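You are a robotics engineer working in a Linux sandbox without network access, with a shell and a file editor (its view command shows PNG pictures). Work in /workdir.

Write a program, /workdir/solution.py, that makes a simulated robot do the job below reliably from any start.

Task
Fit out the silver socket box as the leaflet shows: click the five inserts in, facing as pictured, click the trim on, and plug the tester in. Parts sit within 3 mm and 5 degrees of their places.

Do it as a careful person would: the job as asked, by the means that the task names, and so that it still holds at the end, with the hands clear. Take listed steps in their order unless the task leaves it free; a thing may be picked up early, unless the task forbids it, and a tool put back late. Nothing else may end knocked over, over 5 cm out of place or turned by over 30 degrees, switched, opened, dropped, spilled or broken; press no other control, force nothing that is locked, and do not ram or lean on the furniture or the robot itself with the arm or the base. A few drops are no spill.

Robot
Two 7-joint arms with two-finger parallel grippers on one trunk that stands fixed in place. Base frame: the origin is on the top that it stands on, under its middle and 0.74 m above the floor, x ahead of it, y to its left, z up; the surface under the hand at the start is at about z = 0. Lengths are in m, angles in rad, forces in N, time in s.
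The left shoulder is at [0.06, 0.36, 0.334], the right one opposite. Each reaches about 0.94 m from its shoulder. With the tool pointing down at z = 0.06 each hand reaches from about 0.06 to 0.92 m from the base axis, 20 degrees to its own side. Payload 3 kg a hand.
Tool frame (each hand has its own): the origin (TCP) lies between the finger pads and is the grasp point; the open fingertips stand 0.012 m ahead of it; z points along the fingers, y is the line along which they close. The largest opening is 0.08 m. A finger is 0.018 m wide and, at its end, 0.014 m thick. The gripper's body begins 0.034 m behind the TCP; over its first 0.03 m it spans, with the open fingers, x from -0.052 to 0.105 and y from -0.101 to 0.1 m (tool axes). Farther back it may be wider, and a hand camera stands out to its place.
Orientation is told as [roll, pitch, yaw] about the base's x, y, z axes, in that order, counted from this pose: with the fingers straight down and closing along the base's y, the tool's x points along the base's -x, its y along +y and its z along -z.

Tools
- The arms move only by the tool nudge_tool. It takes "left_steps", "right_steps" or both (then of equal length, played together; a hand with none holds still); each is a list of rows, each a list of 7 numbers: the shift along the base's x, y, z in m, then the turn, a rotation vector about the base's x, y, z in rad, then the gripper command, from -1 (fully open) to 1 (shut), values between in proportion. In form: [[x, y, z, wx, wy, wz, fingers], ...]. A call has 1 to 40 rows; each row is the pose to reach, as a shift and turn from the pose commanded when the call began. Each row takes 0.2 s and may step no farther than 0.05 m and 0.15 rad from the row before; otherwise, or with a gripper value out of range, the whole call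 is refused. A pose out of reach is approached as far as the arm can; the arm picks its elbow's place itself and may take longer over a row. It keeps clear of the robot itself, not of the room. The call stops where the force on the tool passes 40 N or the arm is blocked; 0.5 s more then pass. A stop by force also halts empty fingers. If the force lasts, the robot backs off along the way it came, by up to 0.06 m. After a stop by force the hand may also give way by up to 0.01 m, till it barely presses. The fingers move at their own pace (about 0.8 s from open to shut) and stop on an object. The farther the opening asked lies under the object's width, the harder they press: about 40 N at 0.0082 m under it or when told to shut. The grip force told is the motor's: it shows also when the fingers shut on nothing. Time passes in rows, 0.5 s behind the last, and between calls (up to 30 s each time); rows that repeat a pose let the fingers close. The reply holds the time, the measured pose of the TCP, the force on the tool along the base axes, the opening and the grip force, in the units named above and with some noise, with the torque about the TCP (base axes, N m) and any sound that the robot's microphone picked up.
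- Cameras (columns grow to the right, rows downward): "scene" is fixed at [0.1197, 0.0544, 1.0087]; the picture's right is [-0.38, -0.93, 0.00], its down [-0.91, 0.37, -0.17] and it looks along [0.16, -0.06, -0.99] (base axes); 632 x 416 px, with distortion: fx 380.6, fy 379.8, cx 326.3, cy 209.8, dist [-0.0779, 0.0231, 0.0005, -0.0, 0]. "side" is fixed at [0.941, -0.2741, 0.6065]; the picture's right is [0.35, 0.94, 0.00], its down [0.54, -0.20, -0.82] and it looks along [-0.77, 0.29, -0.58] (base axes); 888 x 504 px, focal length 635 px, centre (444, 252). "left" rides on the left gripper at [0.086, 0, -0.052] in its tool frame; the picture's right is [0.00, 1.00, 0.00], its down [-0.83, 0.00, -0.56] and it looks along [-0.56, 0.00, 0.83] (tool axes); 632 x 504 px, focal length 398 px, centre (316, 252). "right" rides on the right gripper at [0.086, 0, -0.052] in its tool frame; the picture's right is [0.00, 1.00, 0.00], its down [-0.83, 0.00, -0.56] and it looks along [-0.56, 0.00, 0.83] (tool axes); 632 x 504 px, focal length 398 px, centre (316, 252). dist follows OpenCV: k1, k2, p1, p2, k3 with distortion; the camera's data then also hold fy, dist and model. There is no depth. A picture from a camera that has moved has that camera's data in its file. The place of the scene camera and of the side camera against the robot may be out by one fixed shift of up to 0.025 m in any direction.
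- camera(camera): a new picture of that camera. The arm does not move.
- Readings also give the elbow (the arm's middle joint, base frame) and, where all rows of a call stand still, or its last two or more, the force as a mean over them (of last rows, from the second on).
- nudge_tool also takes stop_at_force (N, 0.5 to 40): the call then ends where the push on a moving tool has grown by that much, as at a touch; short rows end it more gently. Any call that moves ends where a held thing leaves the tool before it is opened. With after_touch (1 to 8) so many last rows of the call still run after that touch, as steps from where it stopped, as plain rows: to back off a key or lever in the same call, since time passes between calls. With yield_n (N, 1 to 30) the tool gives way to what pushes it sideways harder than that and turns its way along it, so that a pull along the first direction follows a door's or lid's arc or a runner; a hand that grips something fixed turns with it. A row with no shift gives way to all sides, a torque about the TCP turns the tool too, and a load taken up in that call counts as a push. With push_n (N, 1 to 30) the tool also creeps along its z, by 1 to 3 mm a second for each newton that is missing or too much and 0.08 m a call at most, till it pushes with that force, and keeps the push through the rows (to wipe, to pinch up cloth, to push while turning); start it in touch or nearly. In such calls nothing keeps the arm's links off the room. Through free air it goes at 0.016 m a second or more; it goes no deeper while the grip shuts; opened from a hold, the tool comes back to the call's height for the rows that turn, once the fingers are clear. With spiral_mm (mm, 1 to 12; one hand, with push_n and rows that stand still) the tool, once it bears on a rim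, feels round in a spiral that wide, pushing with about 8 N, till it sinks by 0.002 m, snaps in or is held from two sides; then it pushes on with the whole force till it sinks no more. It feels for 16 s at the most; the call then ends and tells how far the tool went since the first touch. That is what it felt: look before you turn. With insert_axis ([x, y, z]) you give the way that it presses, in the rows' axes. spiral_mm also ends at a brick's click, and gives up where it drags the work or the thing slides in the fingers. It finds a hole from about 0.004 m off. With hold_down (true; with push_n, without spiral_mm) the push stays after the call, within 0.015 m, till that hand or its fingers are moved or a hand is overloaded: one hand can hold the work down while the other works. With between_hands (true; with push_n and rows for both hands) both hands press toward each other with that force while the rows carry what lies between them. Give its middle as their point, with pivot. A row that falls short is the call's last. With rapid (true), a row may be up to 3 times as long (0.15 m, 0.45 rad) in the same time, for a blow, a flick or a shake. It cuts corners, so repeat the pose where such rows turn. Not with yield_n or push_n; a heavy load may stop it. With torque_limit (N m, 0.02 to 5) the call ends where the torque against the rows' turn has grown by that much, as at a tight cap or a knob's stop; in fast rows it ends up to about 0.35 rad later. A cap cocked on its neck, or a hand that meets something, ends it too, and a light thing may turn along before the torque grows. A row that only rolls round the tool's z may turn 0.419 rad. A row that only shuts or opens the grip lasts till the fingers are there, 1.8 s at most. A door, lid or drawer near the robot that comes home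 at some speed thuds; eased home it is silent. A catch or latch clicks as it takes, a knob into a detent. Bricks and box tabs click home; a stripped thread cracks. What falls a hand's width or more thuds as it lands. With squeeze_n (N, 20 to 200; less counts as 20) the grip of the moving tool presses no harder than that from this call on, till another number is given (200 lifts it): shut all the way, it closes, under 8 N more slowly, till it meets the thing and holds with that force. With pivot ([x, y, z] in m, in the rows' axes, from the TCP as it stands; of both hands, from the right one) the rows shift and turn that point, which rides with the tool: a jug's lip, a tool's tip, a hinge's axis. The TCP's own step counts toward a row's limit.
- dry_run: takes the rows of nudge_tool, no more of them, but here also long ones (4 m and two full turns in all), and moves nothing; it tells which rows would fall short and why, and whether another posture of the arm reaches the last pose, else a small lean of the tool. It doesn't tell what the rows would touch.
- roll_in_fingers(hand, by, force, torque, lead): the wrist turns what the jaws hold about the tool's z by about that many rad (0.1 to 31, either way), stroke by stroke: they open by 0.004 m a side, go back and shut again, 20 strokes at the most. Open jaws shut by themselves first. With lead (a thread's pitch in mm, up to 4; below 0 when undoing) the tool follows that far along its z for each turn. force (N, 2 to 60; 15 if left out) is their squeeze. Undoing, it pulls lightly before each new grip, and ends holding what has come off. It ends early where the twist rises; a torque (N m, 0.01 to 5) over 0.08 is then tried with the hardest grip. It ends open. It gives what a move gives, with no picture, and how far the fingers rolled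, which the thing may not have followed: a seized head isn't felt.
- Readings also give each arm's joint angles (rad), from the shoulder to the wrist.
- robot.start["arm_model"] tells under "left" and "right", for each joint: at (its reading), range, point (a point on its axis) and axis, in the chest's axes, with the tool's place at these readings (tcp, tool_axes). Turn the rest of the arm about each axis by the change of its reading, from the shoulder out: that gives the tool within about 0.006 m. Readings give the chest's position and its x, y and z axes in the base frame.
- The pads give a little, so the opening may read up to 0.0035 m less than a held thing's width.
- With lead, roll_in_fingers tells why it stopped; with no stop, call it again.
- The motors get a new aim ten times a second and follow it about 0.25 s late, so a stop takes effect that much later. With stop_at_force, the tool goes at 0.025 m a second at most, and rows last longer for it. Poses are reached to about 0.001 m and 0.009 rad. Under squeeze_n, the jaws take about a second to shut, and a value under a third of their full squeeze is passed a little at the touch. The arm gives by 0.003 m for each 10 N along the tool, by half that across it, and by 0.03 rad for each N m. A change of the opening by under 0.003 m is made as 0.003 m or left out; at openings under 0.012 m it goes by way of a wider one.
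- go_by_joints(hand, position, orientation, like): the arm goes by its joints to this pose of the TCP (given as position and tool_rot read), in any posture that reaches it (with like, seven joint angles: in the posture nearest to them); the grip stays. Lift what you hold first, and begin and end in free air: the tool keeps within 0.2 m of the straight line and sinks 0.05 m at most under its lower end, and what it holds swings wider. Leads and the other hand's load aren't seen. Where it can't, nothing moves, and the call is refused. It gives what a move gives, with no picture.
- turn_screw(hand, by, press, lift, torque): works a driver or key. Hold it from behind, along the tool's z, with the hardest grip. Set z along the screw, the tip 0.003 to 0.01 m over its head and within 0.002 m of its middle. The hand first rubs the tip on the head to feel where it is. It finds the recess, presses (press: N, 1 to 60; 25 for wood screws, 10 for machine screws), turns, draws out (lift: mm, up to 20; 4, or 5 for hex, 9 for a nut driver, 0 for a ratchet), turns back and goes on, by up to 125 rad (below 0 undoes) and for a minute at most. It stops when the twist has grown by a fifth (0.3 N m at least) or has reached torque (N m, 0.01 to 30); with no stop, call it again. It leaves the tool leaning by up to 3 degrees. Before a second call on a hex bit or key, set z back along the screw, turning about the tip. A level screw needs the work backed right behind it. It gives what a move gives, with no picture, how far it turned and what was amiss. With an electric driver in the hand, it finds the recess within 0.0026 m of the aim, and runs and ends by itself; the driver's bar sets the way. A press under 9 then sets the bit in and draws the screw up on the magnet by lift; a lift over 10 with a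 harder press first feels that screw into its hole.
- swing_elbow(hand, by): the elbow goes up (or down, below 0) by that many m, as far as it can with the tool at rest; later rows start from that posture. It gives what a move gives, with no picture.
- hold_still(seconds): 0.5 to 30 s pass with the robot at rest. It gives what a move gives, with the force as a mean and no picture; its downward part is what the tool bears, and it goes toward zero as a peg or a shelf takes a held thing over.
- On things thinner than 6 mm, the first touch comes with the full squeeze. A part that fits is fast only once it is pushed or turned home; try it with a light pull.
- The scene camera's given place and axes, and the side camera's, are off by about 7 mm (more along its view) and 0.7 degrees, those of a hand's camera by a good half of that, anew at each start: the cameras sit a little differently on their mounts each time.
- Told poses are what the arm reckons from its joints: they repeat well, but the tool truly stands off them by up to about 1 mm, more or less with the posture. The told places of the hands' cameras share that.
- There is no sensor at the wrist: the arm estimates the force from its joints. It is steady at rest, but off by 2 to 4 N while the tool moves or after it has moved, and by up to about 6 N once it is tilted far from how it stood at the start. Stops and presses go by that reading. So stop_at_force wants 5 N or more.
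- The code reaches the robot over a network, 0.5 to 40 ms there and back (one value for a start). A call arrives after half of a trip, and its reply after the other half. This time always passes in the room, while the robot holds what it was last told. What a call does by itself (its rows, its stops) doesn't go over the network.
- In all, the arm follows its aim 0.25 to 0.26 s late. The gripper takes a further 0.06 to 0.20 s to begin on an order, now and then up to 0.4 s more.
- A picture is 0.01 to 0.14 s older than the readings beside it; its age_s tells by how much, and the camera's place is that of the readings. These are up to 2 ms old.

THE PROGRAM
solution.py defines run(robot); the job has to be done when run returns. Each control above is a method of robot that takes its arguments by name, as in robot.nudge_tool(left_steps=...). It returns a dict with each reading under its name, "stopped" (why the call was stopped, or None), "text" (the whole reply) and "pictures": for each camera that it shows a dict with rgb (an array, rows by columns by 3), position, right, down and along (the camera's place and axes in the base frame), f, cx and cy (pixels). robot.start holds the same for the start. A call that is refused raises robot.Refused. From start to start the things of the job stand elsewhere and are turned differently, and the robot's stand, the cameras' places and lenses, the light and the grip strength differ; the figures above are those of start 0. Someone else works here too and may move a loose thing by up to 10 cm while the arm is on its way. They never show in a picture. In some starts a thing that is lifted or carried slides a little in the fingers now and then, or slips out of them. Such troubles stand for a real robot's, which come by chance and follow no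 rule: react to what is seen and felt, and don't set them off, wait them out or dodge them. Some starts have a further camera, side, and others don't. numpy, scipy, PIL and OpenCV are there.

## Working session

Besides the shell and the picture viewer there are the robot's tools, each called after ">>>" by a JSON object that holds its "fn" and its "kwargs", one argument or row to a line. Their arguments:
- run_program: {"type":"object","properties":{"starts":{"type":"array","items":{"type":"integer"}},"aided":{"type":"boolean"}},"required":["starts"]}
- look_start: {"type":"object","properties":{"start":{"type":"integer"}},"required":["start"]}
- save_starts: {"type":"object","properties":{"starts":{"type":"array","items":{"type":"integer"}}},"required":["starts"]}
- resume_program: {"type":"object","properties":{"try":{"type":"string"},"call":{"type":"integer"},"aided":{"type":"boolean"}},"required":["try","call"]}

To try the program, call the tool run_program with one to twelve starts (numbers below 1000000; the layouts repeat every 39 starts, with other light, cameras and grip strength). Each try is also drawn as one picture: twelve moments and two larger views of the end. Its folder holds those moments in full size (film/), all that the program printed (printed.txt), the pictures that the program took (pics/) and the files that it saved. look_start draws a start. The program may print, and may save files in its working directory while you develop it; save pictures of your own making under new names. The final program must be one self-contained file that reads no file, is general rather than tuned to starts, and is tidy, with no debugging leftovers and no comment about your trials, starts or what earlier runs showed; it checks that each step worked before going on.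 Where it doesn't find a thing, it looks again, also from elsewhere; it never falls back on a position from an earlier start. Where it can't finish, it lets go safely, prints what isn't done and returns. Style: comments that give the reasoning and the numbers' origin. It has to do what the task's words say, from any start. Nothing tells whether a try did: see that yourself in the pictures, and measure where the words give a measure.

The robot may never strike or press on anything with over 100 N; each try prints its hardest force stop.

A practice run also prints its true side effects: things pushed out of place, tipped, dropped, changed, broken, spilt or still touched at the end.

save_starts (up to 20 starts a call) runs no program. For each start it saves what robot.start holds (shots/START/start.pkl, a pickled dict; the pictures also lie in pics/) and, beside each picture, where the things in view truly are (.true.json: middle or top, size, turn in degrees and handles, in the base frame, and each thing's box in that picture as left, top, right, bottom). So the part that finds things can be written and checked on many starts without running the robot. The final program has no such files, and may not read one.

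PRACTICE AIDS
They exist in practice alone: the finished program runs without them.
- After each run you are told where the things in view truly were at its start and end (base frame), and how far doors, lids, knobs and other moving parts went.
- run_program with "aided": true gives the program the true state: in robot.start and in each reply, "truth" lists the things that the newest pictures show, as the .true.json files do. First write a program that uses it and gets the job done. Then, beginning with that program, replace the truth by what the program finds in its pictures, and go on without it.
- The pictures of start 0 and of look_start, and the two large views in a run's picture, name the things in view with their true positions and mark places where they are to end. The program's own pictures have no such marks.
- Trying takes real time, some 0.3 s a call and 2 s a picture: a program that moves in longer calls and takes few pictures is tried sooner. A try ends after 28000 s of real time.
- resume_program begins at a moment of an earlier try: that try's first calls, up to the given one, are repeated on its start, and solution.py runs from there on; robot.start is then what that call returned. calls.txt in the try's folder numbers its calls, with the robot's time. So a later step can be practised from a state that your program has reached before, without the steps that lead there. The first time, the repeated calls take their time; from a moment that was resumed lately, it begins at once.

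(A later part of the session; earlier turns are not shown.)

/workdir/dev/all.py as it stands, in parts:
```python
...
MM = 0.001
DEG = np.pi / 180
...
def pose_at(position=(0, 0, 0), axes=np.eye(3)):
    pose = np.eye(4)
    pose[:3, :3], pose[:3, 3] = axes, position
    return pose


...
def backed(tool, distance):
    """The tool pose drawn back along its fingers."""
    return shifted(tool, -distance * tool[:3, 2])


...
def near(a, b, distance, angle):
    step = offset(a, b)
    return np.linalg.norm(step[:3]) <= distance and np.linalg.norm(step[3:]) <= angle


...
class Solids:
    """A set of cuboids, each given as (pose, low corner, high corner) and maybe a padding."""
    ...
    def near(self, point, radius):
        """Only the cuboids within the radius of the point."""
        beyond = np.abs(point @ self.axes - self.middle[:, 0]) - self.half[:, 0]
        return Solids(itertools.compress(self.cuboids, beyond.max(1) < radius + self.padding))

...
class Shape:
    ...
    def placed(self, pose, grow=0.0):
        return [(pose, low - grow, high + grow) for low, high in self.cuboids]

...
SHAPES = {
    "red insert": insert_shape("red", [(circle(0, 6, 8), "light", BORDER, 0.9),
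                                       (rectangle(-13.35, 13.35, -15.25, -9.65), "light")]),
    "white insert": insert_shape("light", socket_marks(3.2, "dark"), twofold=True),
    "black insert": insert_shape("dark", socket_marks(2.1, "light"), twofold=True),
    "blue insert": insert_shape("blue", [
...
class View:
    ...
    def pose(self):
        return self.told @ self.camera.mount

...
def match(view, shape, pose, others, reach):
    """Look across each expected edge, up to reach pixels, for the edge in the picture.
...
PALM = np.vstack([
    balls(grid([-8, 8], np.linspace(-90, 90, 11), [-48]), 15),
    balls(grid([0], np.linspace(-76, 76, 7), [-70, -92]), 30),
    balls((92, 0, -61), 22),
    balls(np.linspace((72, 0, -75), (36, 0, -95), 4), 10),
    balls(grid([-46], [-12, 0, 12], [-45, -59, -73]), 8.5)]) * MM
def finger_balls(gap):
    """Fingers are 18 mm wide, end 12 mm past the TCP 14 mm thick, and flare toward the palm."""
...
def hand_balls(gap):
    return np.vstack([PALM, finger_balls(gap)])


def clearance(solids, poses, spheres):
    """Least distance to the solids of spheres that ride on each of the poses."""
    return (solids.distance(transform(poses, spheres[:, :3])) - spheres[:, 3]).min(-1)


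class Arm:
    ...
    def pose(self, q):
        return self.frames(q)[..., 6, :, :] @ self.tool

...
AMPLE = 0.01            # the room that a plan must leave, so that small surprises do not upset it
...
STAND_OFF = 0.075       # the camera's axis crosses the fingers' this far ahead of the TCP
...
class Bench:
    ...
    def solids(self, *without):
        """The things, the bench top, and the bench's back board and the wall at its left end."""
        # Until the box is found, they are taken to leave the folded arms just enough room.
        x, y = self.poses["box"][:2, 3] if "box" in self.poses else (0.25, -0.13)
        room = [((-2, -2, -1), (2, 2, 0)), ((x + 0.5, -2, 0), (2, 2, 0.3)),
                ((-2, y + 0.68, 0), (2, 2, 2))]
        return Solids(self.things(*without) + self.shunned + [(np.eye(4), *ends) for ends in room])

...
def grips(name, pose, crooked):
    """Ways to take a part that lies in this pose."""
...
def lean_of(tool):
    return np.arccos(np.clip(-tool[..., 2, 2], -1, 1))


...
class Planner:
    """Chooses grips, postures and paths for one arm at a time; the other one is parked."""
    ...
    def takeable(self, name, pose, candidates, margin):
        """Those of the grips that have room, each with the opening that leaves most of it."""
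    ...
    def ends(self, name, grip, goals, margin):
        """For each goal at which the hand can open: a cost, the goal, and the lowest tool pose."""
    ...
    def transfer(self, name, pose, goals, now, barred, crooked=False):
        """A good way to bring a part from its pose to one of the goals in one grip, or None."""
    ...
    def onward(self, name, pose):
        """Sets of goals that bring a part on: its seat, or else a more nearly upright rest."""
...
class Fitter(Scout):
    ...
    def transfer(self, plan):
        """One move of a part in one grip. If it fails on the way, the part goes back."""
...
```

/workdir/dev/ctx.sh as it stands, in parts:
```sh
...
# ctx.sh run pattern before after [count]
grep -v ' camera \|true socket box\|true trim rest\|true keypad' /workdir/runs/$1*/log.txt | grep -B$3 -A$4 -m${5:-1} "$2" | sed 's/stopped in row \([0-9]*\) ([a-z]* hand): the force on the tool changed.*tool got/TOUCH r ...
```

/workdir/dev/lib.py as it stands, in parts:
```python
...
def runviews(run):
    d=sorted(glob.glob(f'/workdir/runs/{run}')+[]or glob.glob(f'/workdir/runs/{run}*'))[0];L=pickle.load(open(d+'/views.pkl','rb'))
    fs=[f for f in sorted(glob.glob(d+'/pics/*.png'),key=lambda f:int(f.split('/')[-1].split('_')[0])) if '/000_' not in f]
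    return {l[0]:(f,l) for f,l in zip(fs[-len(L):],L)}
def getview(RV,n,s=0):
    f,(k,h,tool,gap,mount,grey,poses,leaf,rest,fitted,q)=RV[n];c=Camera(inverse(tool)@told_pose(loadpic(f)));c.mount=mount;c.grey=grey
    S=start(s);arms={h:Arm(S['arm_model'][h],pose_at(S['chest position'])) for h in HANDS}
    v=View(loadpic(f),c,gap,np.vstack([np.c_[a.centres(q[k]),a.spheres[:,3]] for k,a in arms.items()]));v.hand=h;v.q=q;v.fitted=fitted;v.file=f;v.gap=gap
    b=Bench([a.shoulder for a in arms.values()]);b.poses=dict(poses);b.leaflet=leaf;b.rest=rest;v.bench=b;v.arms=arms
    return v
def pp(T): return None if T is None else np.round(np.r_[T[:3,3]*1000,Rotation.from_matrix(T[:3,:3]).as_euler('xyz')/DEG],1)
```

```bash
cd /workdir/dev
sed -n '/===== trim/,/===== tester/p' ../runs/039_start52*/log.txt | grep -v ' camera \|go_by\|true socket box\|true trim rest\|true keypad' | sed 's/stopped in row \([0-9]*\) ([a-z]* hand): the force on the tool changed.*tool got/TOUCH r\1/; s/; the commanded pose is now the measured one//; s/  */ /g; s/(0.[0-9]s)//' | cut -c1-170 | tail -24
cat > y5.py <<'EOF'
from lib import *
np.set_printoptions(precision=1,suppress=True,linewidth=200)
def P(*a): return pose_at(np.array(a[:3])*MM,Rotation.from_euler('xyz',np.array(a[3:])*DEG).as_matrix())
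RV=runviews('039_start60');v=getview(RV,max(RV));b=v.bench;name='tester';pose=b.poses[name]=P(410,-300,17.5,180,0,135);pl=Planner(v.arms,b)
tk=list(pl.takeable(name,pose,grips(name,pose,False),AMPLE));print(len(tk),Counter((round(g.width*1000),round(lean_of(pose@g.hold)/DEG)) for g in tk))
for goals in pl.onward(name,pose):
    print(len(goals),pp(goals[0].pose),[(round(g.width*1000),round(lean_of(pose@g.hold)/DEG),n) for g in tk if (n:=len(pl.ends(name,g,goals,AMPLE)))])
    print(pl.transfer(name,pose,goals,v.q,[]))
around=b.solids(name).near(pose[:3,3],.25);itself=Solids(SHAPES[name].placed(pose))
for g in [g for g in grips(name,pose,False) if g.width==.04 and 30*DEG<lean_of(pose@g.hold)<60*DEG][:27]:
    tool=pose@g.hold;way=np.array([backed(tool,d) for d in (0,.01,.02,.035,.05,STAND_OFF)])
    print(pp(g.hold),1000*np.array([clearance(itself,way[:3],hand_balls(g.width+3*MM)).min(),clearance(around,way,PALM).min(),clearance(around,tool,finger_balls(g.width))]))
EOF
python y5.py; echo; for d in ../runs/03[3-9]*; do awk '/^=====/{if(n&&!h)print FILENAME,n; n=$0;h=0} /HEARD/&&/snap|click/{h=1} END{if(n&&!h)print FILENAME,n}' $d/log.txt; done
```

```text
 #591 t1300 nudge r [248.5 123.4 116.2] [ 0. 0. 90.2] F [-0.5 -1.3 -0.2] gap 66.0 
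 #592 t1302 nudge r [249.8 125.4 92.1] [-0.1 0. 89.9] F [-1.2 1.9 -0.6] gap 66.0 
 #593 t1304 nudge r [250.2 124.6 57.7] [-0.1 0. 89.9] F [-1.9 -1.1 -0.3] gap 66.0 
 #594 t1306 nudge r [250.3 123.9 57.7] [ 0.1 -0.4 89.9] F [-1.8 -1.5 -0.8] gap 56.8 
 #595 t1311 nudge r [250.3 124.2 56.8] [ 0.1 -0.3 89.9] F [-1. -2.3 -1.3] gap 56.8 TOUCH r24 
 true black trim frame (0.25, 0.126, 0.046, -90.0, 180)
 #596 t1316 nudge r [250.6 124. 57.1] [ 0.4 -0.5 89.8] F [-1.9 -0.3 -0.8] gap 56.8 TOUCH r22 
 true black trim frame (0.25, 0.125, 0.047, -90.0, 180)
 #597 t1317 nudge r [250. 124.3 56.4] [ 0.1 -0.4 89.9] F [-3.4 -0.2 -0.6] gap 56.8 
 true black trim frame (0.25, 0.126, 0.046, -90.0, 180)
 #598 t1318 nudge r [250.1 124.3 56.4] [ 0.1 -0.4 89.9] F [-4. -0.9 -0.5] gap 56.8 
 #599 t1318 nudge r [250.1 124.3 56.4] [ 0.1 -0.4 89.9] F [-4. -1. -0.5] gap 56.8 
 #600 t1320 nudge r [250.1 124.2 57.2] [ 0.1 -0.4 89.9] F [-3. -1.4 -2.3] gap 56.8 
 true black trim frame (0.25, 0.126, 0.047, -90.0, 180)
 #601 t1325 nudge r [250.2 124.2 56.1] [ 0. -0.4 89.9] F [-0.8 -2.5 -1.5] gap 56.8 stopped in row 25 (right hand): the force on the tool passed its limit at 42 N (the rea
 true black trim frame (0.25, 0.126, 0.046, -90.0, 180)
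 #602 t1326 nudge r [250.2 124.3 56.1] [ 0.1 -0.4 89.9] F [-0.8 -2.4 -2. ] gap 66.0 
 #603 t1329 nudge r [250. 123.7 116.2] [ 0. -0.4 89.9] F [-0.9 -0.7 -2.1] gap 66.0 
 #605 t1332 nudge r [248.2 85.6 195.9] [ 0.1 4.1 89.9] F [-1.4 -0.2 -0.5] gap 80.0 
box_in [ 1.9 1.2 0.3 0.1 0. -0.2] 
refit trim 0.94 [248.3 118.5 44.5 0. -0.3 -89.8] d[-0.1 -5.2 -1.5 -0.3 -0. 0. ] 
refit trim 0.94 [248.3 118.5 44.5 0. -0.3 -89.8] d[ 0.2 -5.6 -1.4 -0.3 -0. 0.2] 
find_seated trim 0.97 [248.2 124.3 46. 0. 0. -89.8] d[-0.1 0.6 -0. 0. -0. 0. ] 
===== tester
124 Counter({(40, 25): 20, (40, 15): 16, (40, 35): 12, (40, 45): 12, (36, 15): 12, (36, 25): 12, (36, 35): 8, (36, 45): 8, (40, 0): 6, (40, 55): 6, (36, 0): 6, (36, 55): 6})
2 [250.   77.3  68.5   0.    0.  -89.9] []
None
64 [ 410.  -300.    17.8   90.     0.     0. ] []
None
[  0.    1.7  -0.5   0.   35.  -90. ] [ 1.2 19.9  3.8]
[  0.    1.7   6.5   0.   35.  -90. ] [ 1.2 12.9 -3.2]
[  0.    1.7  -9.5   0.   35.  -90. ] [ 1.2 28.9 12.8]
[  0.    9.7  -0.5   0.   35.  -90. ] [ 1.2 19.9  3.8]
[  0.    9.7   6.5   0.   35.  -90. ] [ 1.2 12.9 -3.2]
[  0.    9.7  -9.5   0.   35.  -90. ] [ 1.2 28.9 12.8]
[  0.   -6.3  -0.5   0.   35.  -90. ] [ 0.8 19.9  3.8]
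[  0.   -6.3   6.5   0.   35.  -90. ] [-0.9 12.9 -3.2]
[  0.   -6.3  -9.5   0.   35.  -90. ] [ 1.2 28.9 12.8]
[  0.    2.1  -0.1   0.   45.  -90. ] [1.2 8.4 3.7]
[  0.    2.1   6.9   0.   45.  -90. ] [ 1.2  1.4 -3.3]
[  0.    2.1  -9.1   0.   45.  -90. ] [ 1.2 17.4 12.7]
[  0.   10.1  -0.1   0.   45.  -90. ] [1.2 8.4 3.7]
[  0.   10.1   6.9   0.   45.  -90. ] [ 1.2  1.4 -3.3]
[  0.   10.1  -9.1   0.   45.  -90. ] [ 1.2 17.4 12.7]
[  0.   -5.9  -0.1   0.   45.  -90. ] [1.2 8.4 3.7]
[  0.   -5.9   6.9   0.   45.  -90. ] [ 0.1  1.4 -3.3]
[  0.   -5.9  -9.1   0.   45.  -90. ] [ 1.2 17.4 12.7]
[  0.    2.5   0.3   0.   55.  -90. ] [ 1.2 -3.1  3.8]
[  0.    2.5   7.3   0.   55.  -90. ] [  1.2 -10.1  -3.2]
[  0.    2.5  -8.7   0.   55.  -90. ] [ 1.2  5.9 12.8]
[  0.   10.5   0.3   0.   55.  -90. ] [ 1.2 -3.1  3.8]
[  0.   10.5   7.3   0.   55.  -90. ] [  1.2 -10.1  -3.2]
[  0.   10.5  -8.7   0.   55.  -90. ] [ 1.2  5.9 12.8]
[  0.   -5.5   0.3   0.   55.  -90. ] [ 1.2 -3.1  3.8]
[  0.   -5.5   7.3   0.   55.  -90. ] [ -0.8 -10.1  -3.2]
[  0.   -5.5  -8.7   0.   55.  -90. ] [ 1.2  5.9 12.8]

../runs/037_start22/log.txt ===== trim
../runs/037_start24/log.txt ===== black insert
../runs/037_start26/log.txt ===== white insert
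../runs/037_start44/log.txt ===== red insert
../runs/037_start47/log.txt ===== trim
../runs/037_start50/log.txt ===== trim
../runs/038_start22/log.txt ===== black insert
../runs/038_start24/log.txt ===== white insert
../runs/038_start44/log.txt ===== green insert
../runs/038_start47/log.txt ===== trim
../runs/038_start50/log.txt ===== trim
../runs/039_start47/log.txt ===== trim
../runs/039_start52/log.txt ===== trim
../runs/039_start55/log.txt ===== tester
../runs/039_start60/log.txt ===== tester
```

```bash
cd /workdir/dev; grep 'true black trim' ../runs/039_start47*/log.txt | tail -1; for r in 47 60; do echo "== $r"; grep -n 'true black trim\|find_fallen\|confirm\|TROUBLE\|DROP\|=====\|next_move\|make_room\|its limit\|left the tool\|find_held' ../runs/039_start$r*/log.txt | sed 's/  */ /g' | cut -c1-190 | sed -n '/===== trim/,/===== tester/p' | head -64; done; cat mkres.py sn1.py
```

```text
       true black trim frame (0.3, -0.025, 0.046, -90.0, 180)
== 47
914:===== trim
915:next_move trim left take [ 398.3 74.3 25.2 -180. 0.1 95.8] goal [300.4 -24.8 46. 0. 0. 89.9] slack 0.003 open 0.074 (0.5s)
923:find_held trim 0.81 d[ 0. 0.4 0.2 -0. -0. -0. ] (0.4s)
925: true black trim frame (0.398, 0.068, 0.016, -84.0, 0)
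927: true black trim frame (0.339, 0.012, 0.071, -87.0, 0)
929: true black trim frame (0.339, 0.012, 0.087, -87.0, 0)
930:DROP trim 0
932: true black trim frame (0.385, 0.024, 0.011, -84.0, 167)
936:TROUBLE it left the fingers
947:next_move trim left take [392. -27.1 23.1 179.9 0. 6.6] goal [390. 280. 6.5 0. 0. 135. ] slack 0 open 0.074 (1.4s)
954:TROUBLE things do not lie as they did
969:next_move trim left take [388.4 -1.3 26. 180. -0. 96.6] goal [300.4 -24.8 46. 0. 0. 89.9] slack 0.003 open 0.064 (0.6s)
973:TROUBLE things do not lie as they did
974:next_move trim left take [ 381.1 -25.8 17. -180. 0. -173.3] goal [390. 280. 6.5 0. 0. 135. ] slack 0 open 0.074 (1.1s)
978:TROUBLE things do not lie as they did
979:next_move trim NONE (0.1s)
980:make_room trim NONE (0.0s)
981:TROUBLE no way to take it
989:next_move trim left take [ 378.9 -27.5 18.1 -180. -1.4 -173.5] goal [390. 280. 6.5 0. 0. 135. ] slack 0 open 0.074 (1.2s)
997:find_held trim 0.30 d[-1.2 -0.3 1.7 -0. 16.5 0. ] (1.0s)
998:TROUBLE it cannot be made out between the fingers
1008:next_move trim left take [ 400.6 -25.2 24. -179.8 -1.4 -173.5] goal [390. 280. 6.5 0. 0. 135. ] slack 0 open 0.074 (1.2s)
1016:find_held trim 0.83 d[ 0.7 -0.7 -0.8 -0.1 0. -0. ] (1.6s)
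1018: true black trim frame (0.385, 0.025, 0.011, -83.0, 167)
1020: true black trim frame (0.39, 0.28, 0.072, -45.0, 179)
1022:find_held trim 0.85 d[ 0. 0.8 -0.1 -0.2 0. 0.1] (1.2s)
1024: true black trim frame (0.39, 0.28, 0.036, -45.0, 180)
1026: true black trim frame (0.389, 0.28, 0.006, -45.0, 180)
1029:next_move trim right take [390. 280. 16.5 180. 0. -45. ] goal [300.4 -24.8 46. 0. 0. 89.9] slack 0.003 open 0.074 (0.4s)
1041:find_held trim 0.78 d[-0.2 0.1 0.2 -0. -0. -0.1] (0.1s)
1043: true black trim frame (0.39, 0.279, 0.004, -45.0, 180)
1045: true black trim frame (0.3, -0.024, 0.073, -90.0, 180)
1047:find_held trim 0.76 d[-0. -0.2 -0.1 -0. -0. -0. ] (0.1s)
1050: true black trim frame (0.301, -0.025, 0.057, -90.0, 180)
1052:find_held trim 0.80 d[-0. -0. -0. -0. -0. 0.] (0.2s)
1055: true black trim frame (0.301, -0.025, 0.056, -90.0, 180)
1057: true black trim frame (0.3, -0.025, 0.056, -90.0, 180)
1060: true black trim frame (0.3, -0.025, 0.057, -90.0, 180)
1063: true black trim frame (0.301, -0.025, 0.057, -90.0, 180)
1065: true black trim frame (0.301, -0.025, 0.053, -90.0, 180)
1067: true black trim frame (0.3, -0.025, 0.05, -90.0, 180)
1069: true black trim frame (0.3, -0.026, 0.046, -90.0, 180)
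1083: true black trim frame (0.3, -0.025, 0.046, -90.0, 180)
1085: #556 t1286 nudge r [300.4 -25.9 56.5] [ 0. -0.3 89.8] F [ 0.5 0. -1.3] gap 56.8 stopped in row 19 (right hand): the force on the tool passed its limit at 55 N (the readings are from af
1086: true black trim frame (0.3, -0.025, 0.047, -90.0, 180)
1088: true black trim frame (0.3, -0.025, 0.046, -90.0, 180)
1092: true black trim frame (0.3, -0.025, 0.047, -90.0, 180)
1093: #561 t1295 nudge r [300.6 -24.9 55.9] [ 0. -0.2 89.8] F [1.3 0. 0.3] gap 56.8 stopped in row 25 (right hand): the force on the tool passed its limit at 44 N (the readings are from afte
1094: true black trim frame (0.3, -0.025, 0.046, -90.0, 180)
1104:===== tester
== 60
781:===== trim
782:next_move trim left take [360.6 26.9 26.1 180. -0. 92.8] goal [250.1 25.3 46. 0. 0. 90.1] slack 0.003 open 0.074 (0.4s)
790:find_held trim 0.83 d[-0.8 -0.7 -0.3 0. -0. -0.1] (0.3s)
793: true black trim frame (0.312, 0.025, 0.072, -89.0, 0)
795: true black trim frame (0.312, 0.026, 0.086, -89.0, 0)
796:DROP trim 0
798: true black trim frame (0.326, -0.006, 0.01, -86.0, 13)
801:TROUBLE it left the fingers
812:next_move trim left take [ 340. -53.2 14. -180. -0. 3.6] goal [390. 360. 6.5 0. 0. 90. ] slack 0 open 0.074 (0.7s)
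823:find_held trim 0.40 d[ 0.2 0.5 -1.4 -0.1 -0. 0.1] (0.3s)
825: true black trim frame (0.326, -0.002, 0.011, -86.0, 13)
827: true black trim frame (0.389, 0.361, 0.076, -89.0, 13)
829:find_held trim 0.34 d[-1.8 0.9 -2.5 0. 9.1 -0. ] (0.8s)
830:TROUBLE it cannot be made out between the fingers
832: true black trim frame (0.325, -0.002, 0.021, -86.0, 13)
834: true black trim frame (0.326, -0.002, 0.011, -86.0, 13)
836: true black trim frame (0.326, -0.002, 0.01, -86.0, 13)
846:next_move trim right take [ 328.4 -1.4 20.5 180. 0.1 -176. ] goal [ 470. -300. 6.5 0. 0. 90. ] slack 0 open 0.064 (1.0s)
852:TROUBLE things do not lie as they did
853:next_move trim left take [ 326.4 -1.3 20.3 -180. -6.7 -175.7] goal [390. 360. 6.5 0. 0. 90. ] slack 0 open 0.064 (1.0s)
862:find_held trim 0.19 d[ 0.1 0.3 0.6 0. -0. 0. ] (0.8s)
863:TROUBLE it cannot be made out between the fingers
873:next_move trim right take [324.2 -2. 20.7 179.8 1.9 3.9] goal [ 470. -300. 6.5 0. 0. 90. ] slack 0 open 0.062 (0.9s)
882:find_held trim 0.74 d[-0.2 0.1 -0.6 -0.1 -0. 0.1] (1.1s)
885: true black trim frame (0.468, -0.3, 0.072, -91.0, 0)
887:find_held trim 0.85 d[-0. -0. 0. -0. -0. 0.] (0.1s)
889: true black trim frame (0.469, -0.3, 0.036, -91.0, 0)
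891: true black trim frame (0.468, -0.299, 0.007, -91.0, 0)
893: true black trim frame (0.468, -0.299, 0.004, -91.0, 0)
895:next_move trim right take [ 470. -300. 16.5 180. 0. -90. ] goal [250.1 25.3 46. 0. 0. 90.1] slack 0.003 open 0.074 (0.4s)
905:find_held trim 0.74 d[ 0.5 -0.9 0. 0. -0. 0.1] (0.3s)
907: true black trim frame (0.467, -0.299, 0.004, -90.0, 0)
908: #476 t1061 nudge r [ 447. -268.2 82.8] [-0.1 -0.2 89.7] F [0.7 0.5 0. ] gap 0.0 stopped in row 10 (right hand): the held thing left the tool; the commanded pose is now the measured one 
909: true black trim frame (0.46, -0.285, 0.004, -91.0, 0)
910:TROUBLE it left the fingers
921:next_move trim right take [ 459.9 -284.2 14.2 180. 0.1 -90.3] goal [250.1 25.3 46. 0. 0. 90.1] slack 0.003 open 0.074 (0.4s)
931:find_held trim 0.74 d[ 0.2 0. 0.7 -0. -0. 0.1] (0.3s)
933: true black trim frame (0.46, -0.285, 0.004, -90.0, 0)
934: #490 t1092 nudge r [298.6 -46.8 81.9] [-0.2 -0.1 90.1] F [ 1.1 -0.7 0.4] gap 2.3 stopped in row 31 (right hand): the held thing left the tool; the commanded pose is now the measured one
935: true black trim frame (0.334, -0.053, 0.011, -81.0, 13)
936:TROUBLE it left the fingers
938: true black trim frame (0.334, -0.053, 0.01, -81.0, 13)
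948:next_move trim right take [ 332.8 -52.4 20.6 179.8 -2.5 -170.4] goal [ 470. -300. 6.5 0. 0. 90. ] slack 0 open 0.074 (1.2s)
956:find_held trim 0.46 d[ 1.1 -0.3 -0.1 0.1 0. -0. ] (1.2s)
958: true black trim frame (0.334, -0.052, 0.01, -81.0, 13)
960: true black trim frame (0.471, -0.3, 0.073, -90.0, 0)
962: true black trim frame (0.471, -0.3, 0.072, -90.0, 0)
963:find_held trim 0.90 d[-0. 0.4 0. 0.1 0. -0. ] (0.1s)
965: true black trim frame (0.471, -0.3, 0.037, -90.0, 0)
967: true black trim frame (0.472, -0.3, 0.007, -90.0, 1)
969: true black trim frame (0.471, -0.299, 0.004, -90.0, 0)
971:next_move trim right take [ 470. -300. 16.5 180. 0. -90. ] goal [250.1 25.3 46. 0. 0. 90.1] slack 0.003 open 0.074 (0.4s)
981:find_held trim 0.66 d[ 1.2 0.5 1. 0. -0. -0.1] (0.3s)
983: true black trim frame (0.472, -0.299, 0.004, -90.0, 0)
984: #517 t1153 nudge r [ 427.1 -234.6 83.3] [-0.1 -0.1 90.5] F [0. 0.3 0.7] gap 0.0 stopped in row 14 (right hand): the held thing left the tool; the commanded pose is now the measured one 
985: true black trim frame (0.434, -0.248, 0.004, -89.0, 0)
986:TROUBLE it left the fingers
997:next_move trim right take [ 434.5 -247.6 14.2 180. 0.1 -89.2] goal [250.1 25.3 46. 0. 0. 90.1] slack 0.003 open 0.074 (0.4s)
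1006:find_held trim 0.72 d[-0.2 0.3 0.2 -0. -0. 0.1] (0.3s)
1008: true black trim frame (0.435, -0.248, 0.004, -89.0, 0)
1009: #530 t1179 nudge r [ 435. -248.6 73.3] [-0.4 -0.1 91. ] F [-0.5 1. -1.1] gap 2.6 stopped in row 7 (right hand): the held thing left the tool; the commanded pose is now the measured one
1010: true black trim frame (0.434, -0.248, 0.004, -89.0, 0)
1011:TROUBLE it left the fingers
1022:next_move trim left take [ 434.2 -248. 14.2 180. -0.1 91. ] goal [250.1 25.3 46. 0. 0. 90.1] slack 0.003 open 0.074 (0.5s)
# mkres.py run camcall snippet.py -> res.py (restores the state stored at that camera call, then runs snippet(f))
import sys,glob,pickle,base64
d=glob.glob(f'/workdir/runs/{sys.argv[1]}*')[0];L=pickle.load(open(d+'/views.pkl','rb'));n=int(sys.argv[2])
L=[l for l in L if l[0]<=n];cams={l[1]:(l[4].tolist(),l[5].tolist()) for l in L};l=L[-1]
st=dict(cams=cams,poses={k:v.tolist() for k,v in l[6].items()},leaf=l[7].tolist(),rest=l[8].tolist(),fitted=l[9])
open('/workdir/dev/res.py','w').write(f'''
_ST={st!r}
{open(sys.argv[3]).read()}
def _run(robot):
    f=Fitter(robot)
    for h,(m,g) in _ST['cams'].items(): f.body.cameras[h].mount=np.array(m);f.body.cameras[h].grey=np.array(g,np.float32)
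    f.bench.poses={{k:np.array(v) for k,v in _ST['poses'].items()}};f.bench.leaflet=np.array(_ST['leaf']);f.bench.rest=np.array(_ST['rest']);f.fitted=_ST['fitted']
    for h in HANDS: f.body.asked_gap[h]=f.body.gap(h)
    snippet(f)
''')
def snippet(f):
    b=f.body;h='right';b.asked_gap[h]=0;rg=np.random.default_rng(0);t=b.tool(h);t[:3,3]=(.3004,-.0252,.083)
    grip=Grip(inverse(pose_at((.3,-.025,.063),FACING))@t,.045,.06,0)
    for k in range(14):
        b.move(h,[shifted(b.tool(h),(.083-b.tool(h)[2,3])*Z)],.003)
        a=rg.uniform(0,6.3);r=rg.uniform(1,3)*MM;_log('TRY',r*1000,a)
        b.move(h,[shifted(t,(r*np.cos(a),r*np.sin(a),0))])
        grip=f.between_pads('black insert',h,grip)[0]
        if not b.lower(h,.070,10):
            b.wiggle(h);b.lower(h,.070,10)
```

```bash
cd /workdir/dev; cat > y6.py <<'EOF'
import glob,re,numpy as np,collections
tot=collections.Counter();S=[]
for d in sorted(glob.glob('/workdir/runs/03[0-9]_*')):
    try: L=open(d+'/log.txt').read().split('\n')
    except: continue
    ev=[];state=0
    for i,l in enumerate(L):
        if l.startswith(('next_move','make_room')): state=1
        elif l.startswith('find_held'):
            m=re.match(r'find_held (.*) ([\d.]+) d\[(.*)\]',l)
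            if not m: continue
            if state==1: state=2;name=m[1]
            elif state==2:
                v=np.array(m[3].split(),float);state=0
                sl=np.linalg.norm(v[:3])>2.2 or abs(v[4])>4
                ev.append((name,'slide' if sl else 'ok'))
                if sl: S.append((d[-12:],name,v))
        elif l.startswith('DROP'): state=0
        elif 'left the tool' in l and state==2: ev.append((name,'OUT'));state=0
    if any(e!='ok' for _,e in ev):
        print(d[14:],' '.join(n[:2]+{'ok':'.','slide':'~','OUT':'!'}[e] for n,e in ev))
        for n,e in ev: tot[n.split()[-1],e]+=1
print(sorted(tot.items()))
for s in S: print(*s)
EOF
python y6.py
```

```text
032_start12 re. wh. bl. bl. bl! bl. gr. tr. te. te.
032_start24 re~ wh. bl~ bl. gr. tr. te~ te~ te.
035_start10 re. wh. bl. bl. gr~ tr. te. te.
035_start11 re. wh. bl. bl~ gr. tr. te.
035_start12 re~ wh. bl. bl. gr. tr! tr. te~ te.
035_start15 re. wh. bl. bl. gr. tr. te. te~
035_start16 re. wh. bl. bl! bl. gr. tr. te.
035_start5 re. gr. wh. bl. bl. gr. tr. te. te~ te~ te~ te. te.
035_start9 re. wh. bl. bl. gr~ tr. te. te.
036_start0 re~ wh! wh. wh. bl. bl. gr. tr. te. te.
036_start17 re~ wh. bl. bl. gr. tr. te. te.
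036_start6 re. wh! wh. wh. bl. bl! bl. gr. tr. te. te.
037_start22 re. re. re! re. re! re. wh. wh! wh. bl. bl. bl. gr! gr. gr. gr.
037_start24 re. wh~
037_start26 re. re. re~ wh! wh. wh.
037_start40 re~ re~ re. wh. bl. bl. gr. gr! gr. tr. te. te.
037_start50 re. wh~ bl~ bl. bl. gr. gr. gr.
038_start22 re. re. re. re. wh. wh. wh~ te.
038_start26 re. re. re. wh. wh! wh. wh. wh. bl. bl! bl~ gr! gr. tr. tr. te. te.
038_start41 re. re. re. wh. wh. wh! wh. bl. bl. bl. bl! bl. bl. bl~ gr. gr. gr. tr. tr! tr. te.
038_start42 re. wh. bl! bl. bl! bl. bl! bl. bl. bl. gr. gr. gr. tr. te! te.
038_start47 re! re. wh. wh~ bl. bl. bl! bl. bl. bl. bl! bl. gr. gr! gr.
038_start50 re. wh. wh. bl~ bl. bl. bl. bl. bl. gr. gr! gr! gr! gr. gr. gr. gr.
039_start24 re. re. re. wh! wh. wh! wh! wh! wh. wh. bl. bl. bl~ bl. gr. gr! gr. tr. te. te.
039_start47 re. re. re! re. wh~ bl. bl. bl. bl. bl! bl. bl~ bl. bl. bl. gr! gr! gr. tr. tr. te.
039_start50 re. wh. wh. bl. bl~ bl. bl. bl. gr. te. te.
039_start55 re. wh. wh! wh. wh~ bl. bl. bl. bl! bl. bl! bl. bl. gr~ tr. te. te. te. te. te. te. te. te. te. te. te. te! te. te! te. te! te. te. te. te. te. te. te.
039_start58 re! re. re. wh. bl. bl. bl~ gr. tr. te.
039_start60 re! re. wh. bl. bl. bl~ bl. bl. bl! bl. gr. gr! gr. tr~ tr. tr! tr! tr. tr! tr! tr. te. te. te. te. te. te. te. te. te. te! te. te. te. te. te. te. te. te. te. te. te. te. te.
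[(('insert', 'OUT'), 42), (('insert', 'ok'), 202), (('insert', 'slide'), 27), (('tester', 'OUT'), 5), (('tester', 'ok'), 75), (('tester', 'slide'), 7), (('trim', 'OUT'), 6), (('trim', 'ok'), 26), (('trim', 'slide'), 1)]
/032_start24 red insert [-0.1 -0.2  4.  -0.  -0.   0. ]
/032_start24 black insert [ 0.2 -0.1  5.8 -0.   0.   0. ]
/032_start24 tester [ 0.6 -0.6 -1.5 -0.  -4.2 -0. ]
/032_start24 tester [-0.5  0.4  3.  -0.  -0.  -0. ]
/035_start10 green insert [-1.  -0.5  2.4 -0.   4.1  0. ]
/035_start11 blue insert [-0.  -0.4  9.7  0.1  0.  -0. ]
/035_start12 red insert [ 3.6  0.4  9.4  0.   3.7 -0. ]
/035_start12 tester [ 2.6  0.7  5.1 -0.   6.8  0. ]
/035_start15 tester [ 2.2 -0.  -2.2  0.  -0.  -0. ]
s/035_start5 tester [-2.3 -1.2  2.8  0.   3.9 -0. ]
s/035_start5 tester [ 0.9 -1.2 -0.6  0.  -5.8 -0. ]
s/035_start5 tester [-1.7  0.1  2.6  0.   3.6 -0. ]
s/035_start9 green insert [ 2.3  0.1  5.5  0.   3.3 -0. ]
s/036_start0 red insert [ 0.   0.3  5.6 -0.   0.   0. ]
/036_start17 red insert [ 0.1  0.3  5.1  0.  -0.   0. ]
/037_start24 white insert [ 0.3  0.1  4.9 -0.  -0.   0. ]
/037_start26 red insert [-1.6  0.   4.8 -0.  -4.7  0. ]
/037_start40 red insert [ 4.3  0.6  1.  -0.  14.   0. ]
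/037_start40 red insert [ 2.9 -0.4  3.2  0.   4.3 -0. ]
/037_start50 white insert [-0.9 -0.1  4.4 -0.   2.2 -0. ]
/037_start50 black insert [ 0.1  0.2  3.8  0.   0.  -0. ]
/038_start22 white insert [ 1.2  0.1  4.8  0.   0.  -0. ]
/038_start26 blue insert [ 0.   0.8  3.2 -0.  -0.   0. ]
/038_start41 blue insert [-0.1  0.3  5.5  0.   0.   0. ]
/038_start47 white insert [ 0.2  0.3  6.7  0.   0.  -0. ]
/038_start50 black insert [-1.2  0.3  2.   0.  -3.3 -0. ]
/039_start24 blue insert [ 1.  -0.5  5.2 -0.   1.8  0. ]
/039_start47 white insert [ 0.1  0.5  6.1  0.   1.2 -0. ]
/039_start47 blue insert [-7.  -0.  -0.5 -0.   0.   0. ]
/039_start50 blue insert [ 4.3 -0.5  2.3 -0.   0.  -0. ]
/039_start55 white insert [ 0.2 -0.9  3.7 -0.  -0.  -0. ]
/039_start55 green insert [ 0.1 -0.   5.   0.   1.   0. ]
/039_start58 blue insert [ 1.2 -0.3  4.8 -0.   0.   0. ]
/039_start60 blue insert [ -2.5   1.8  -4.1  -0.  -29.2   0. ]
/039_start60 trim [-1.8  0.9 -2.5  0.   9.1 -0. ]
```

```bash
cd /workdir/dev; sed -n 936,1008p ../runs/039_start47*/log.txt | grep -v 'go_by\|nudge\|find_seated' | sed 's/  */ /g' | cut -c1-150; echo; sed -n 801,873p ../runs/039_start60*/log.txt | grep -v 'go_by\|nudge\|find_seated' | sed 's/  */ /g' | cut -c1-150
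```

```text
TROUBLE it left the fingers
 #486 camera left
refit trim 0.74 [386. 24.5 13.1 0. 0.1 96.6] d[ 0.1 -0.1 -2.2 -0. -0. -0. ] (0.2s)
refit trim -0.01 [381.8 58.3 53.4 0. 0. 96.6] d[-0. 0.6 -0.8 0.1 0. -0. ] (0.1s)
find trim 0.74 [386. 24.5 13.1 0. 0.1 96.6] (4.4s)
refit trim 0.31 [299.8 -26.7 45.5 0. -0. -90.1] d[-0.6 -1.9 -0.5 -0. -0. 0. ] (0.1s)
next_move trim left take [392. -27.1 23.1 179.9 0. 6.6] goal [390. 280. 6.5 0. 0. 135. ] slack 0 open 0.074 (1.4s)
 #488 camera left
refit trim 0.38 [387.5 23.7 16.1 0. 0. 97.4] d[ 1.4 -0.8 3. 0. 0. 0.8] (0.2s)
refit trim 0.43 [384.2 23.4 16.1 0.1 -0. 97. ] d[ 0.1 -0.2 0.2 -0.1 0. 0. ] (0.2s)
refit trim 0.05 [399.9 52.9 53.1 -0.1 0. 96.7] d[-0.4 0.6 -0.6 -0.1 -0. 0.1] (0.1s)
find trim 0.43 [384.2 23.4 16.1 0.1 -0. 97. ] (4.5s)
TROUBLE things do not lie as they did
 #490 camera left
refit trim 0.68 [389.4 25.2 13.4 -0.1 0. 96.6] d[-0.7 -0.3 -2.2 -0.1 0. 0. ] (0.2s)
refit trim -0.02 [395. -0.2 53.2 -0. 0. 96.5] d[-0.2 0.1 -0.8 -0. -0. -0. ] (0.1s)
find trim 0.68 [389.4 25.2 13.4 -0.1 0. 96.6] (4.9s)
refit trim 0.47 [301.2 -25.4 45.1 5.2 -0.4 -89.7] d[ 0.8 -0.6 -0.9 -0.4 -5.2 0.4] (0.1s)
 #492 camera left
refit trim 0.75 [385.4 24.5 16. -0. -0. 96.6] d[-0.1 0. 0.4 0. -0. 0. ] (0.2s)
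refit trim -0.03 [378.1 52. 54.4 -7.6 -0.7 96.7] d[ 0.1 -1.1 0.4 1.5 -7.5 0.1] (0.1s)
find trim 0.75 [385.4 24.5 16. -0. -0. 96.6] (5.2s)
refit trim 0.26 [299.2 -25.4 46.9 -0. 0. -89.9] d[-1.2 -0.6 0.9 0. 0. 0.2] (0.1s)
next_move trim left take [388.4 -1.3 26. 180. -0. 96.6] goal [300.4 -24.8 46. 0. 0. 89.9] slack 0.003 open 0.064 (0.6s)
 #494 camera left
refit trim 0.64 [386. 27.1 6.9 -0. 0. 96.7] d[ 0.6 2.6 -9.1 -0. -0. 0.1] (0.2s)
TROUBLE things do not lie as they did
next_move trim left take [ 381.1 -25.8 17. -180. 0. -173.3] goal [390. 280. 6.5 0. 0. 135. ] slack 0 open 0.074 (1.1s)
 #496 camera left
refit trim 0.64 [387.2 27.5 4.9 -6.1 -0.5 96.8] d[ 1.2 0.3 -2. 1.2 -6. 0.1] (0.2s)
TROUBLE things do not lie as they did
next_move trim NONE (0.1s)
make_room trim NONE (0.0s)
TROUBLE no way to take it
 #498 camera left
refit trim 0.93 [385.2 25.6 10.8 -13.6 0. 96.5] d[ 0.9 0.7 -5. 1.5 -13.5 0. ] (0.1s)
refit trim 0.35 [294.9 -24.7 53.2 -0. -0. 89.1] d[-0.5 0.1 -0.8 -0. 0. 0. ] (0.1s)
find trim 0.93 [385.2 25.6 10.8 -13.6 0. 96.5] (4.6s)
refit trim 0.19 [299.1 -16.8 47.1 0.5 -1.6 -90.4] d[-1.4 8. 1.1 -1.6 -0.5 -0.3] (0.1s)
next_move trim left take [ 378.9 -27.5 18.1 -180. -1.4 -173.5] goal [390. 280. 6.5 0. 0. 135. ] slack 0 open 0.074 (1.2s)
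 #500 camera left
refit trim 0.91 [385.3 24.7 11. -13.8 0.1 96.6] d[ 0.2 -0.8 0.2 -0. -0.3 0.1] (0.1s)
 #504 camera left
find_held trim 0.30 d[-1.2 -0.3 1.7 -0. 16.5 0. ] (1.0s)
TROUBLE it cannot be made out between the fingers
 #508 camera left
refit trim 0.93 [385.7 25.4 11.4 -13.6 0.2 96.5] d[ 0.8 0.7 -4.6 1.4 -13.5 -0. ] (0.1s)
refit trim 0.47 [294.1 -24.7 49. -0. -0.1 90.2] d[-1. 0.4 -5. -0. -0. 0.8] (0.1s)
find trim 0.93 [385.7 25.4 11.4 -13.6 0.2 96.5] (4.4s)
refit trim 0.23 [299.1 -24.7 49.4 0. 0. -90.2] d[-1.4 0.1 3.4 0. -0. -0.1] (0.1s)
next_move trim left take [ 400.6 -25.2 24. -179.8 -1.4 -173.5] goal [390. 280. 6.5 0. 0. 135. ] slack 0 open 0.074 (1.2s)

TROUBLE it left the fingers
 #422 camera left
refit trim 0.75 [325.7 -2. 4. -0. -0. 93.6] d[ 0.7 3.4 -11.2 0. -0.1 -0.1] (0.1s)
refit trim 0.32 [317.3 63. 44.5 -0.1 -0. 93.7] d[ 0.9 2.1 -9.4 -0. -0. 0.1] (0.1s)
find trim 0.75 [325.7 -2. 4. -0. -0. 93.6] (3.2s)
refit trim 0.18 [247.5 18.2 41.6 -0. 0. -90.4] d[-2.7 -7.1 -4.4 0. 0. -0.5] (0.1s)
next_move trim left take [ 340. -53.2 14. -180. -0. 3.6] goal [390. 360. 6.5 0. 0. 90. ] slack 0 open 0.074 (0.7s)
 #424 camera left
refit trim 0.52 [325.9 -3. 4.2 -0. -0.1 93.5] d[ 0.2 -1.1 0.2 0.1 0. -0.1] (0.1s)
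refit trim 0.48 [324.9 -4.2 16.1 -0.1 0. 93.8] d[-0.3 -0.1 -0.3 -0. -0.2 0.1] (0.1s)
refit trim 0.01 [345.4 25.1 52.4 -0. 0. 93.7] d[-0.9 -0.6 -1.5 -0.1 -0. 0.1] (0.1s)
find trim 0.48 [324.9 -4.2 16.1 -0.1 0. 93.8] (3.3s)
 #428 camera left
find_held trim 0.40 d[ 0.2 0.5 -1.4 -0.1 -0. 0.1] (0.3s)
 true black trim frame (0.326, -0.002, 0.011, -86.0, 13)
 true black trim frame (0.389, 0.361, 0.076, -89.0, 13)
 #431 camera left
find_held trim 0.34 d[-1.8 0.9 -2.5 0. 9.1 -0. ] (0.8s)
TROUBLE it cannot be made out between the fingers
 true black trim frame (0.325, -0.002, 0.021, -86.0, 13)
 true black trim frame (0.326, -0.002, 0.011, -86.0, 13)
 true black trim frame (0.326, -0.002, 0.01, -86.0, 13)
 #438 camera left
refit trim 0.74 [328.5 -1.4 10.5 -0.1 -0. 94. ] d[-2. -0.1 -5. -0. 0. 0. ] (0.1s)
refit trim 0.04 [331.7 6.5 44.6 -0. -0. 94. ] d[-2.2 -2.4 -9.3 0. -0. -0. ] (0.1s)
find trim 0.74 [328.5 -1.4 10.5 -0.1 -0. 94. ] (3.5s)
refit trim 0.40 [253.8 24.6 50.4 6.5 -0.5 -90.1] d[ 3.7 -0.7 4.4 -0.5 -6.5 -0.1] (0.1s)
next_move trim right take [ 328.4 -1.4 20.5 180. 0.1 -176. ] goal [ 470. -300. 6.5 0. 0. 90. ] slack 0 open 0.064 (1.0s)
 #442 camera right
refit trim 0.74 [327.1 -1.3 10.4 -8.3 0. 94.3] d[-1.4 0.2 -0.1 0.5 -8.2 0.3] (0.2s)
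TROUBLE things do not lie as they did
next_move trim left take [ 326.4 -1.3 20.3 -180. -6.7 -175.7] goal [390. 360. 6.5 0. 0. 90. ] slack 0 open 0.064 (1.0s)
 #445 camera left
refit trim 0.92 [325.6 -2.1 10.6 -13.3 0. 94. ] d[-1.4 -0.8 0.2 0.4 -5. -0.3] (0.1s)
 #449 camera left
find_held trim 0.19 d[ 0.1 0.3 0.6 0. -0. 0. ] (0.8s)
TROUBLE it cannot be made out between the fingers
 #453 camera left
refit trim 0.91 [325.7 -1.9 10.9 -13.1 0.2 93.9] d[ 1.2 -0.2 -5.1 0.7 -13. 0. ] (0.1s)
refit trim 0.37 [310. 6.1 46.3 -9.9 -2.9 95.3] d[ 2.5 -8.5 -7.8 3.7 -9.6 0.3] (0.1s)
find trim 0.91 [325.7 -1.9 10.9 -13.1 0.2 93.9] (3.5s)
refit trim 0.16 [249.6 24.2 49.6 -12.6 0.7 -89.5] d[-0.5 -1. 3.6 0.6 12.6 0.5] (0.1s)
next_move trim right take [324.2 -2. 20.7 179.8 1.9 3.9] goal [ 470. -300. 6.5 0. 0. 90. ] slack 0 open 0.062 (0.9s)
```

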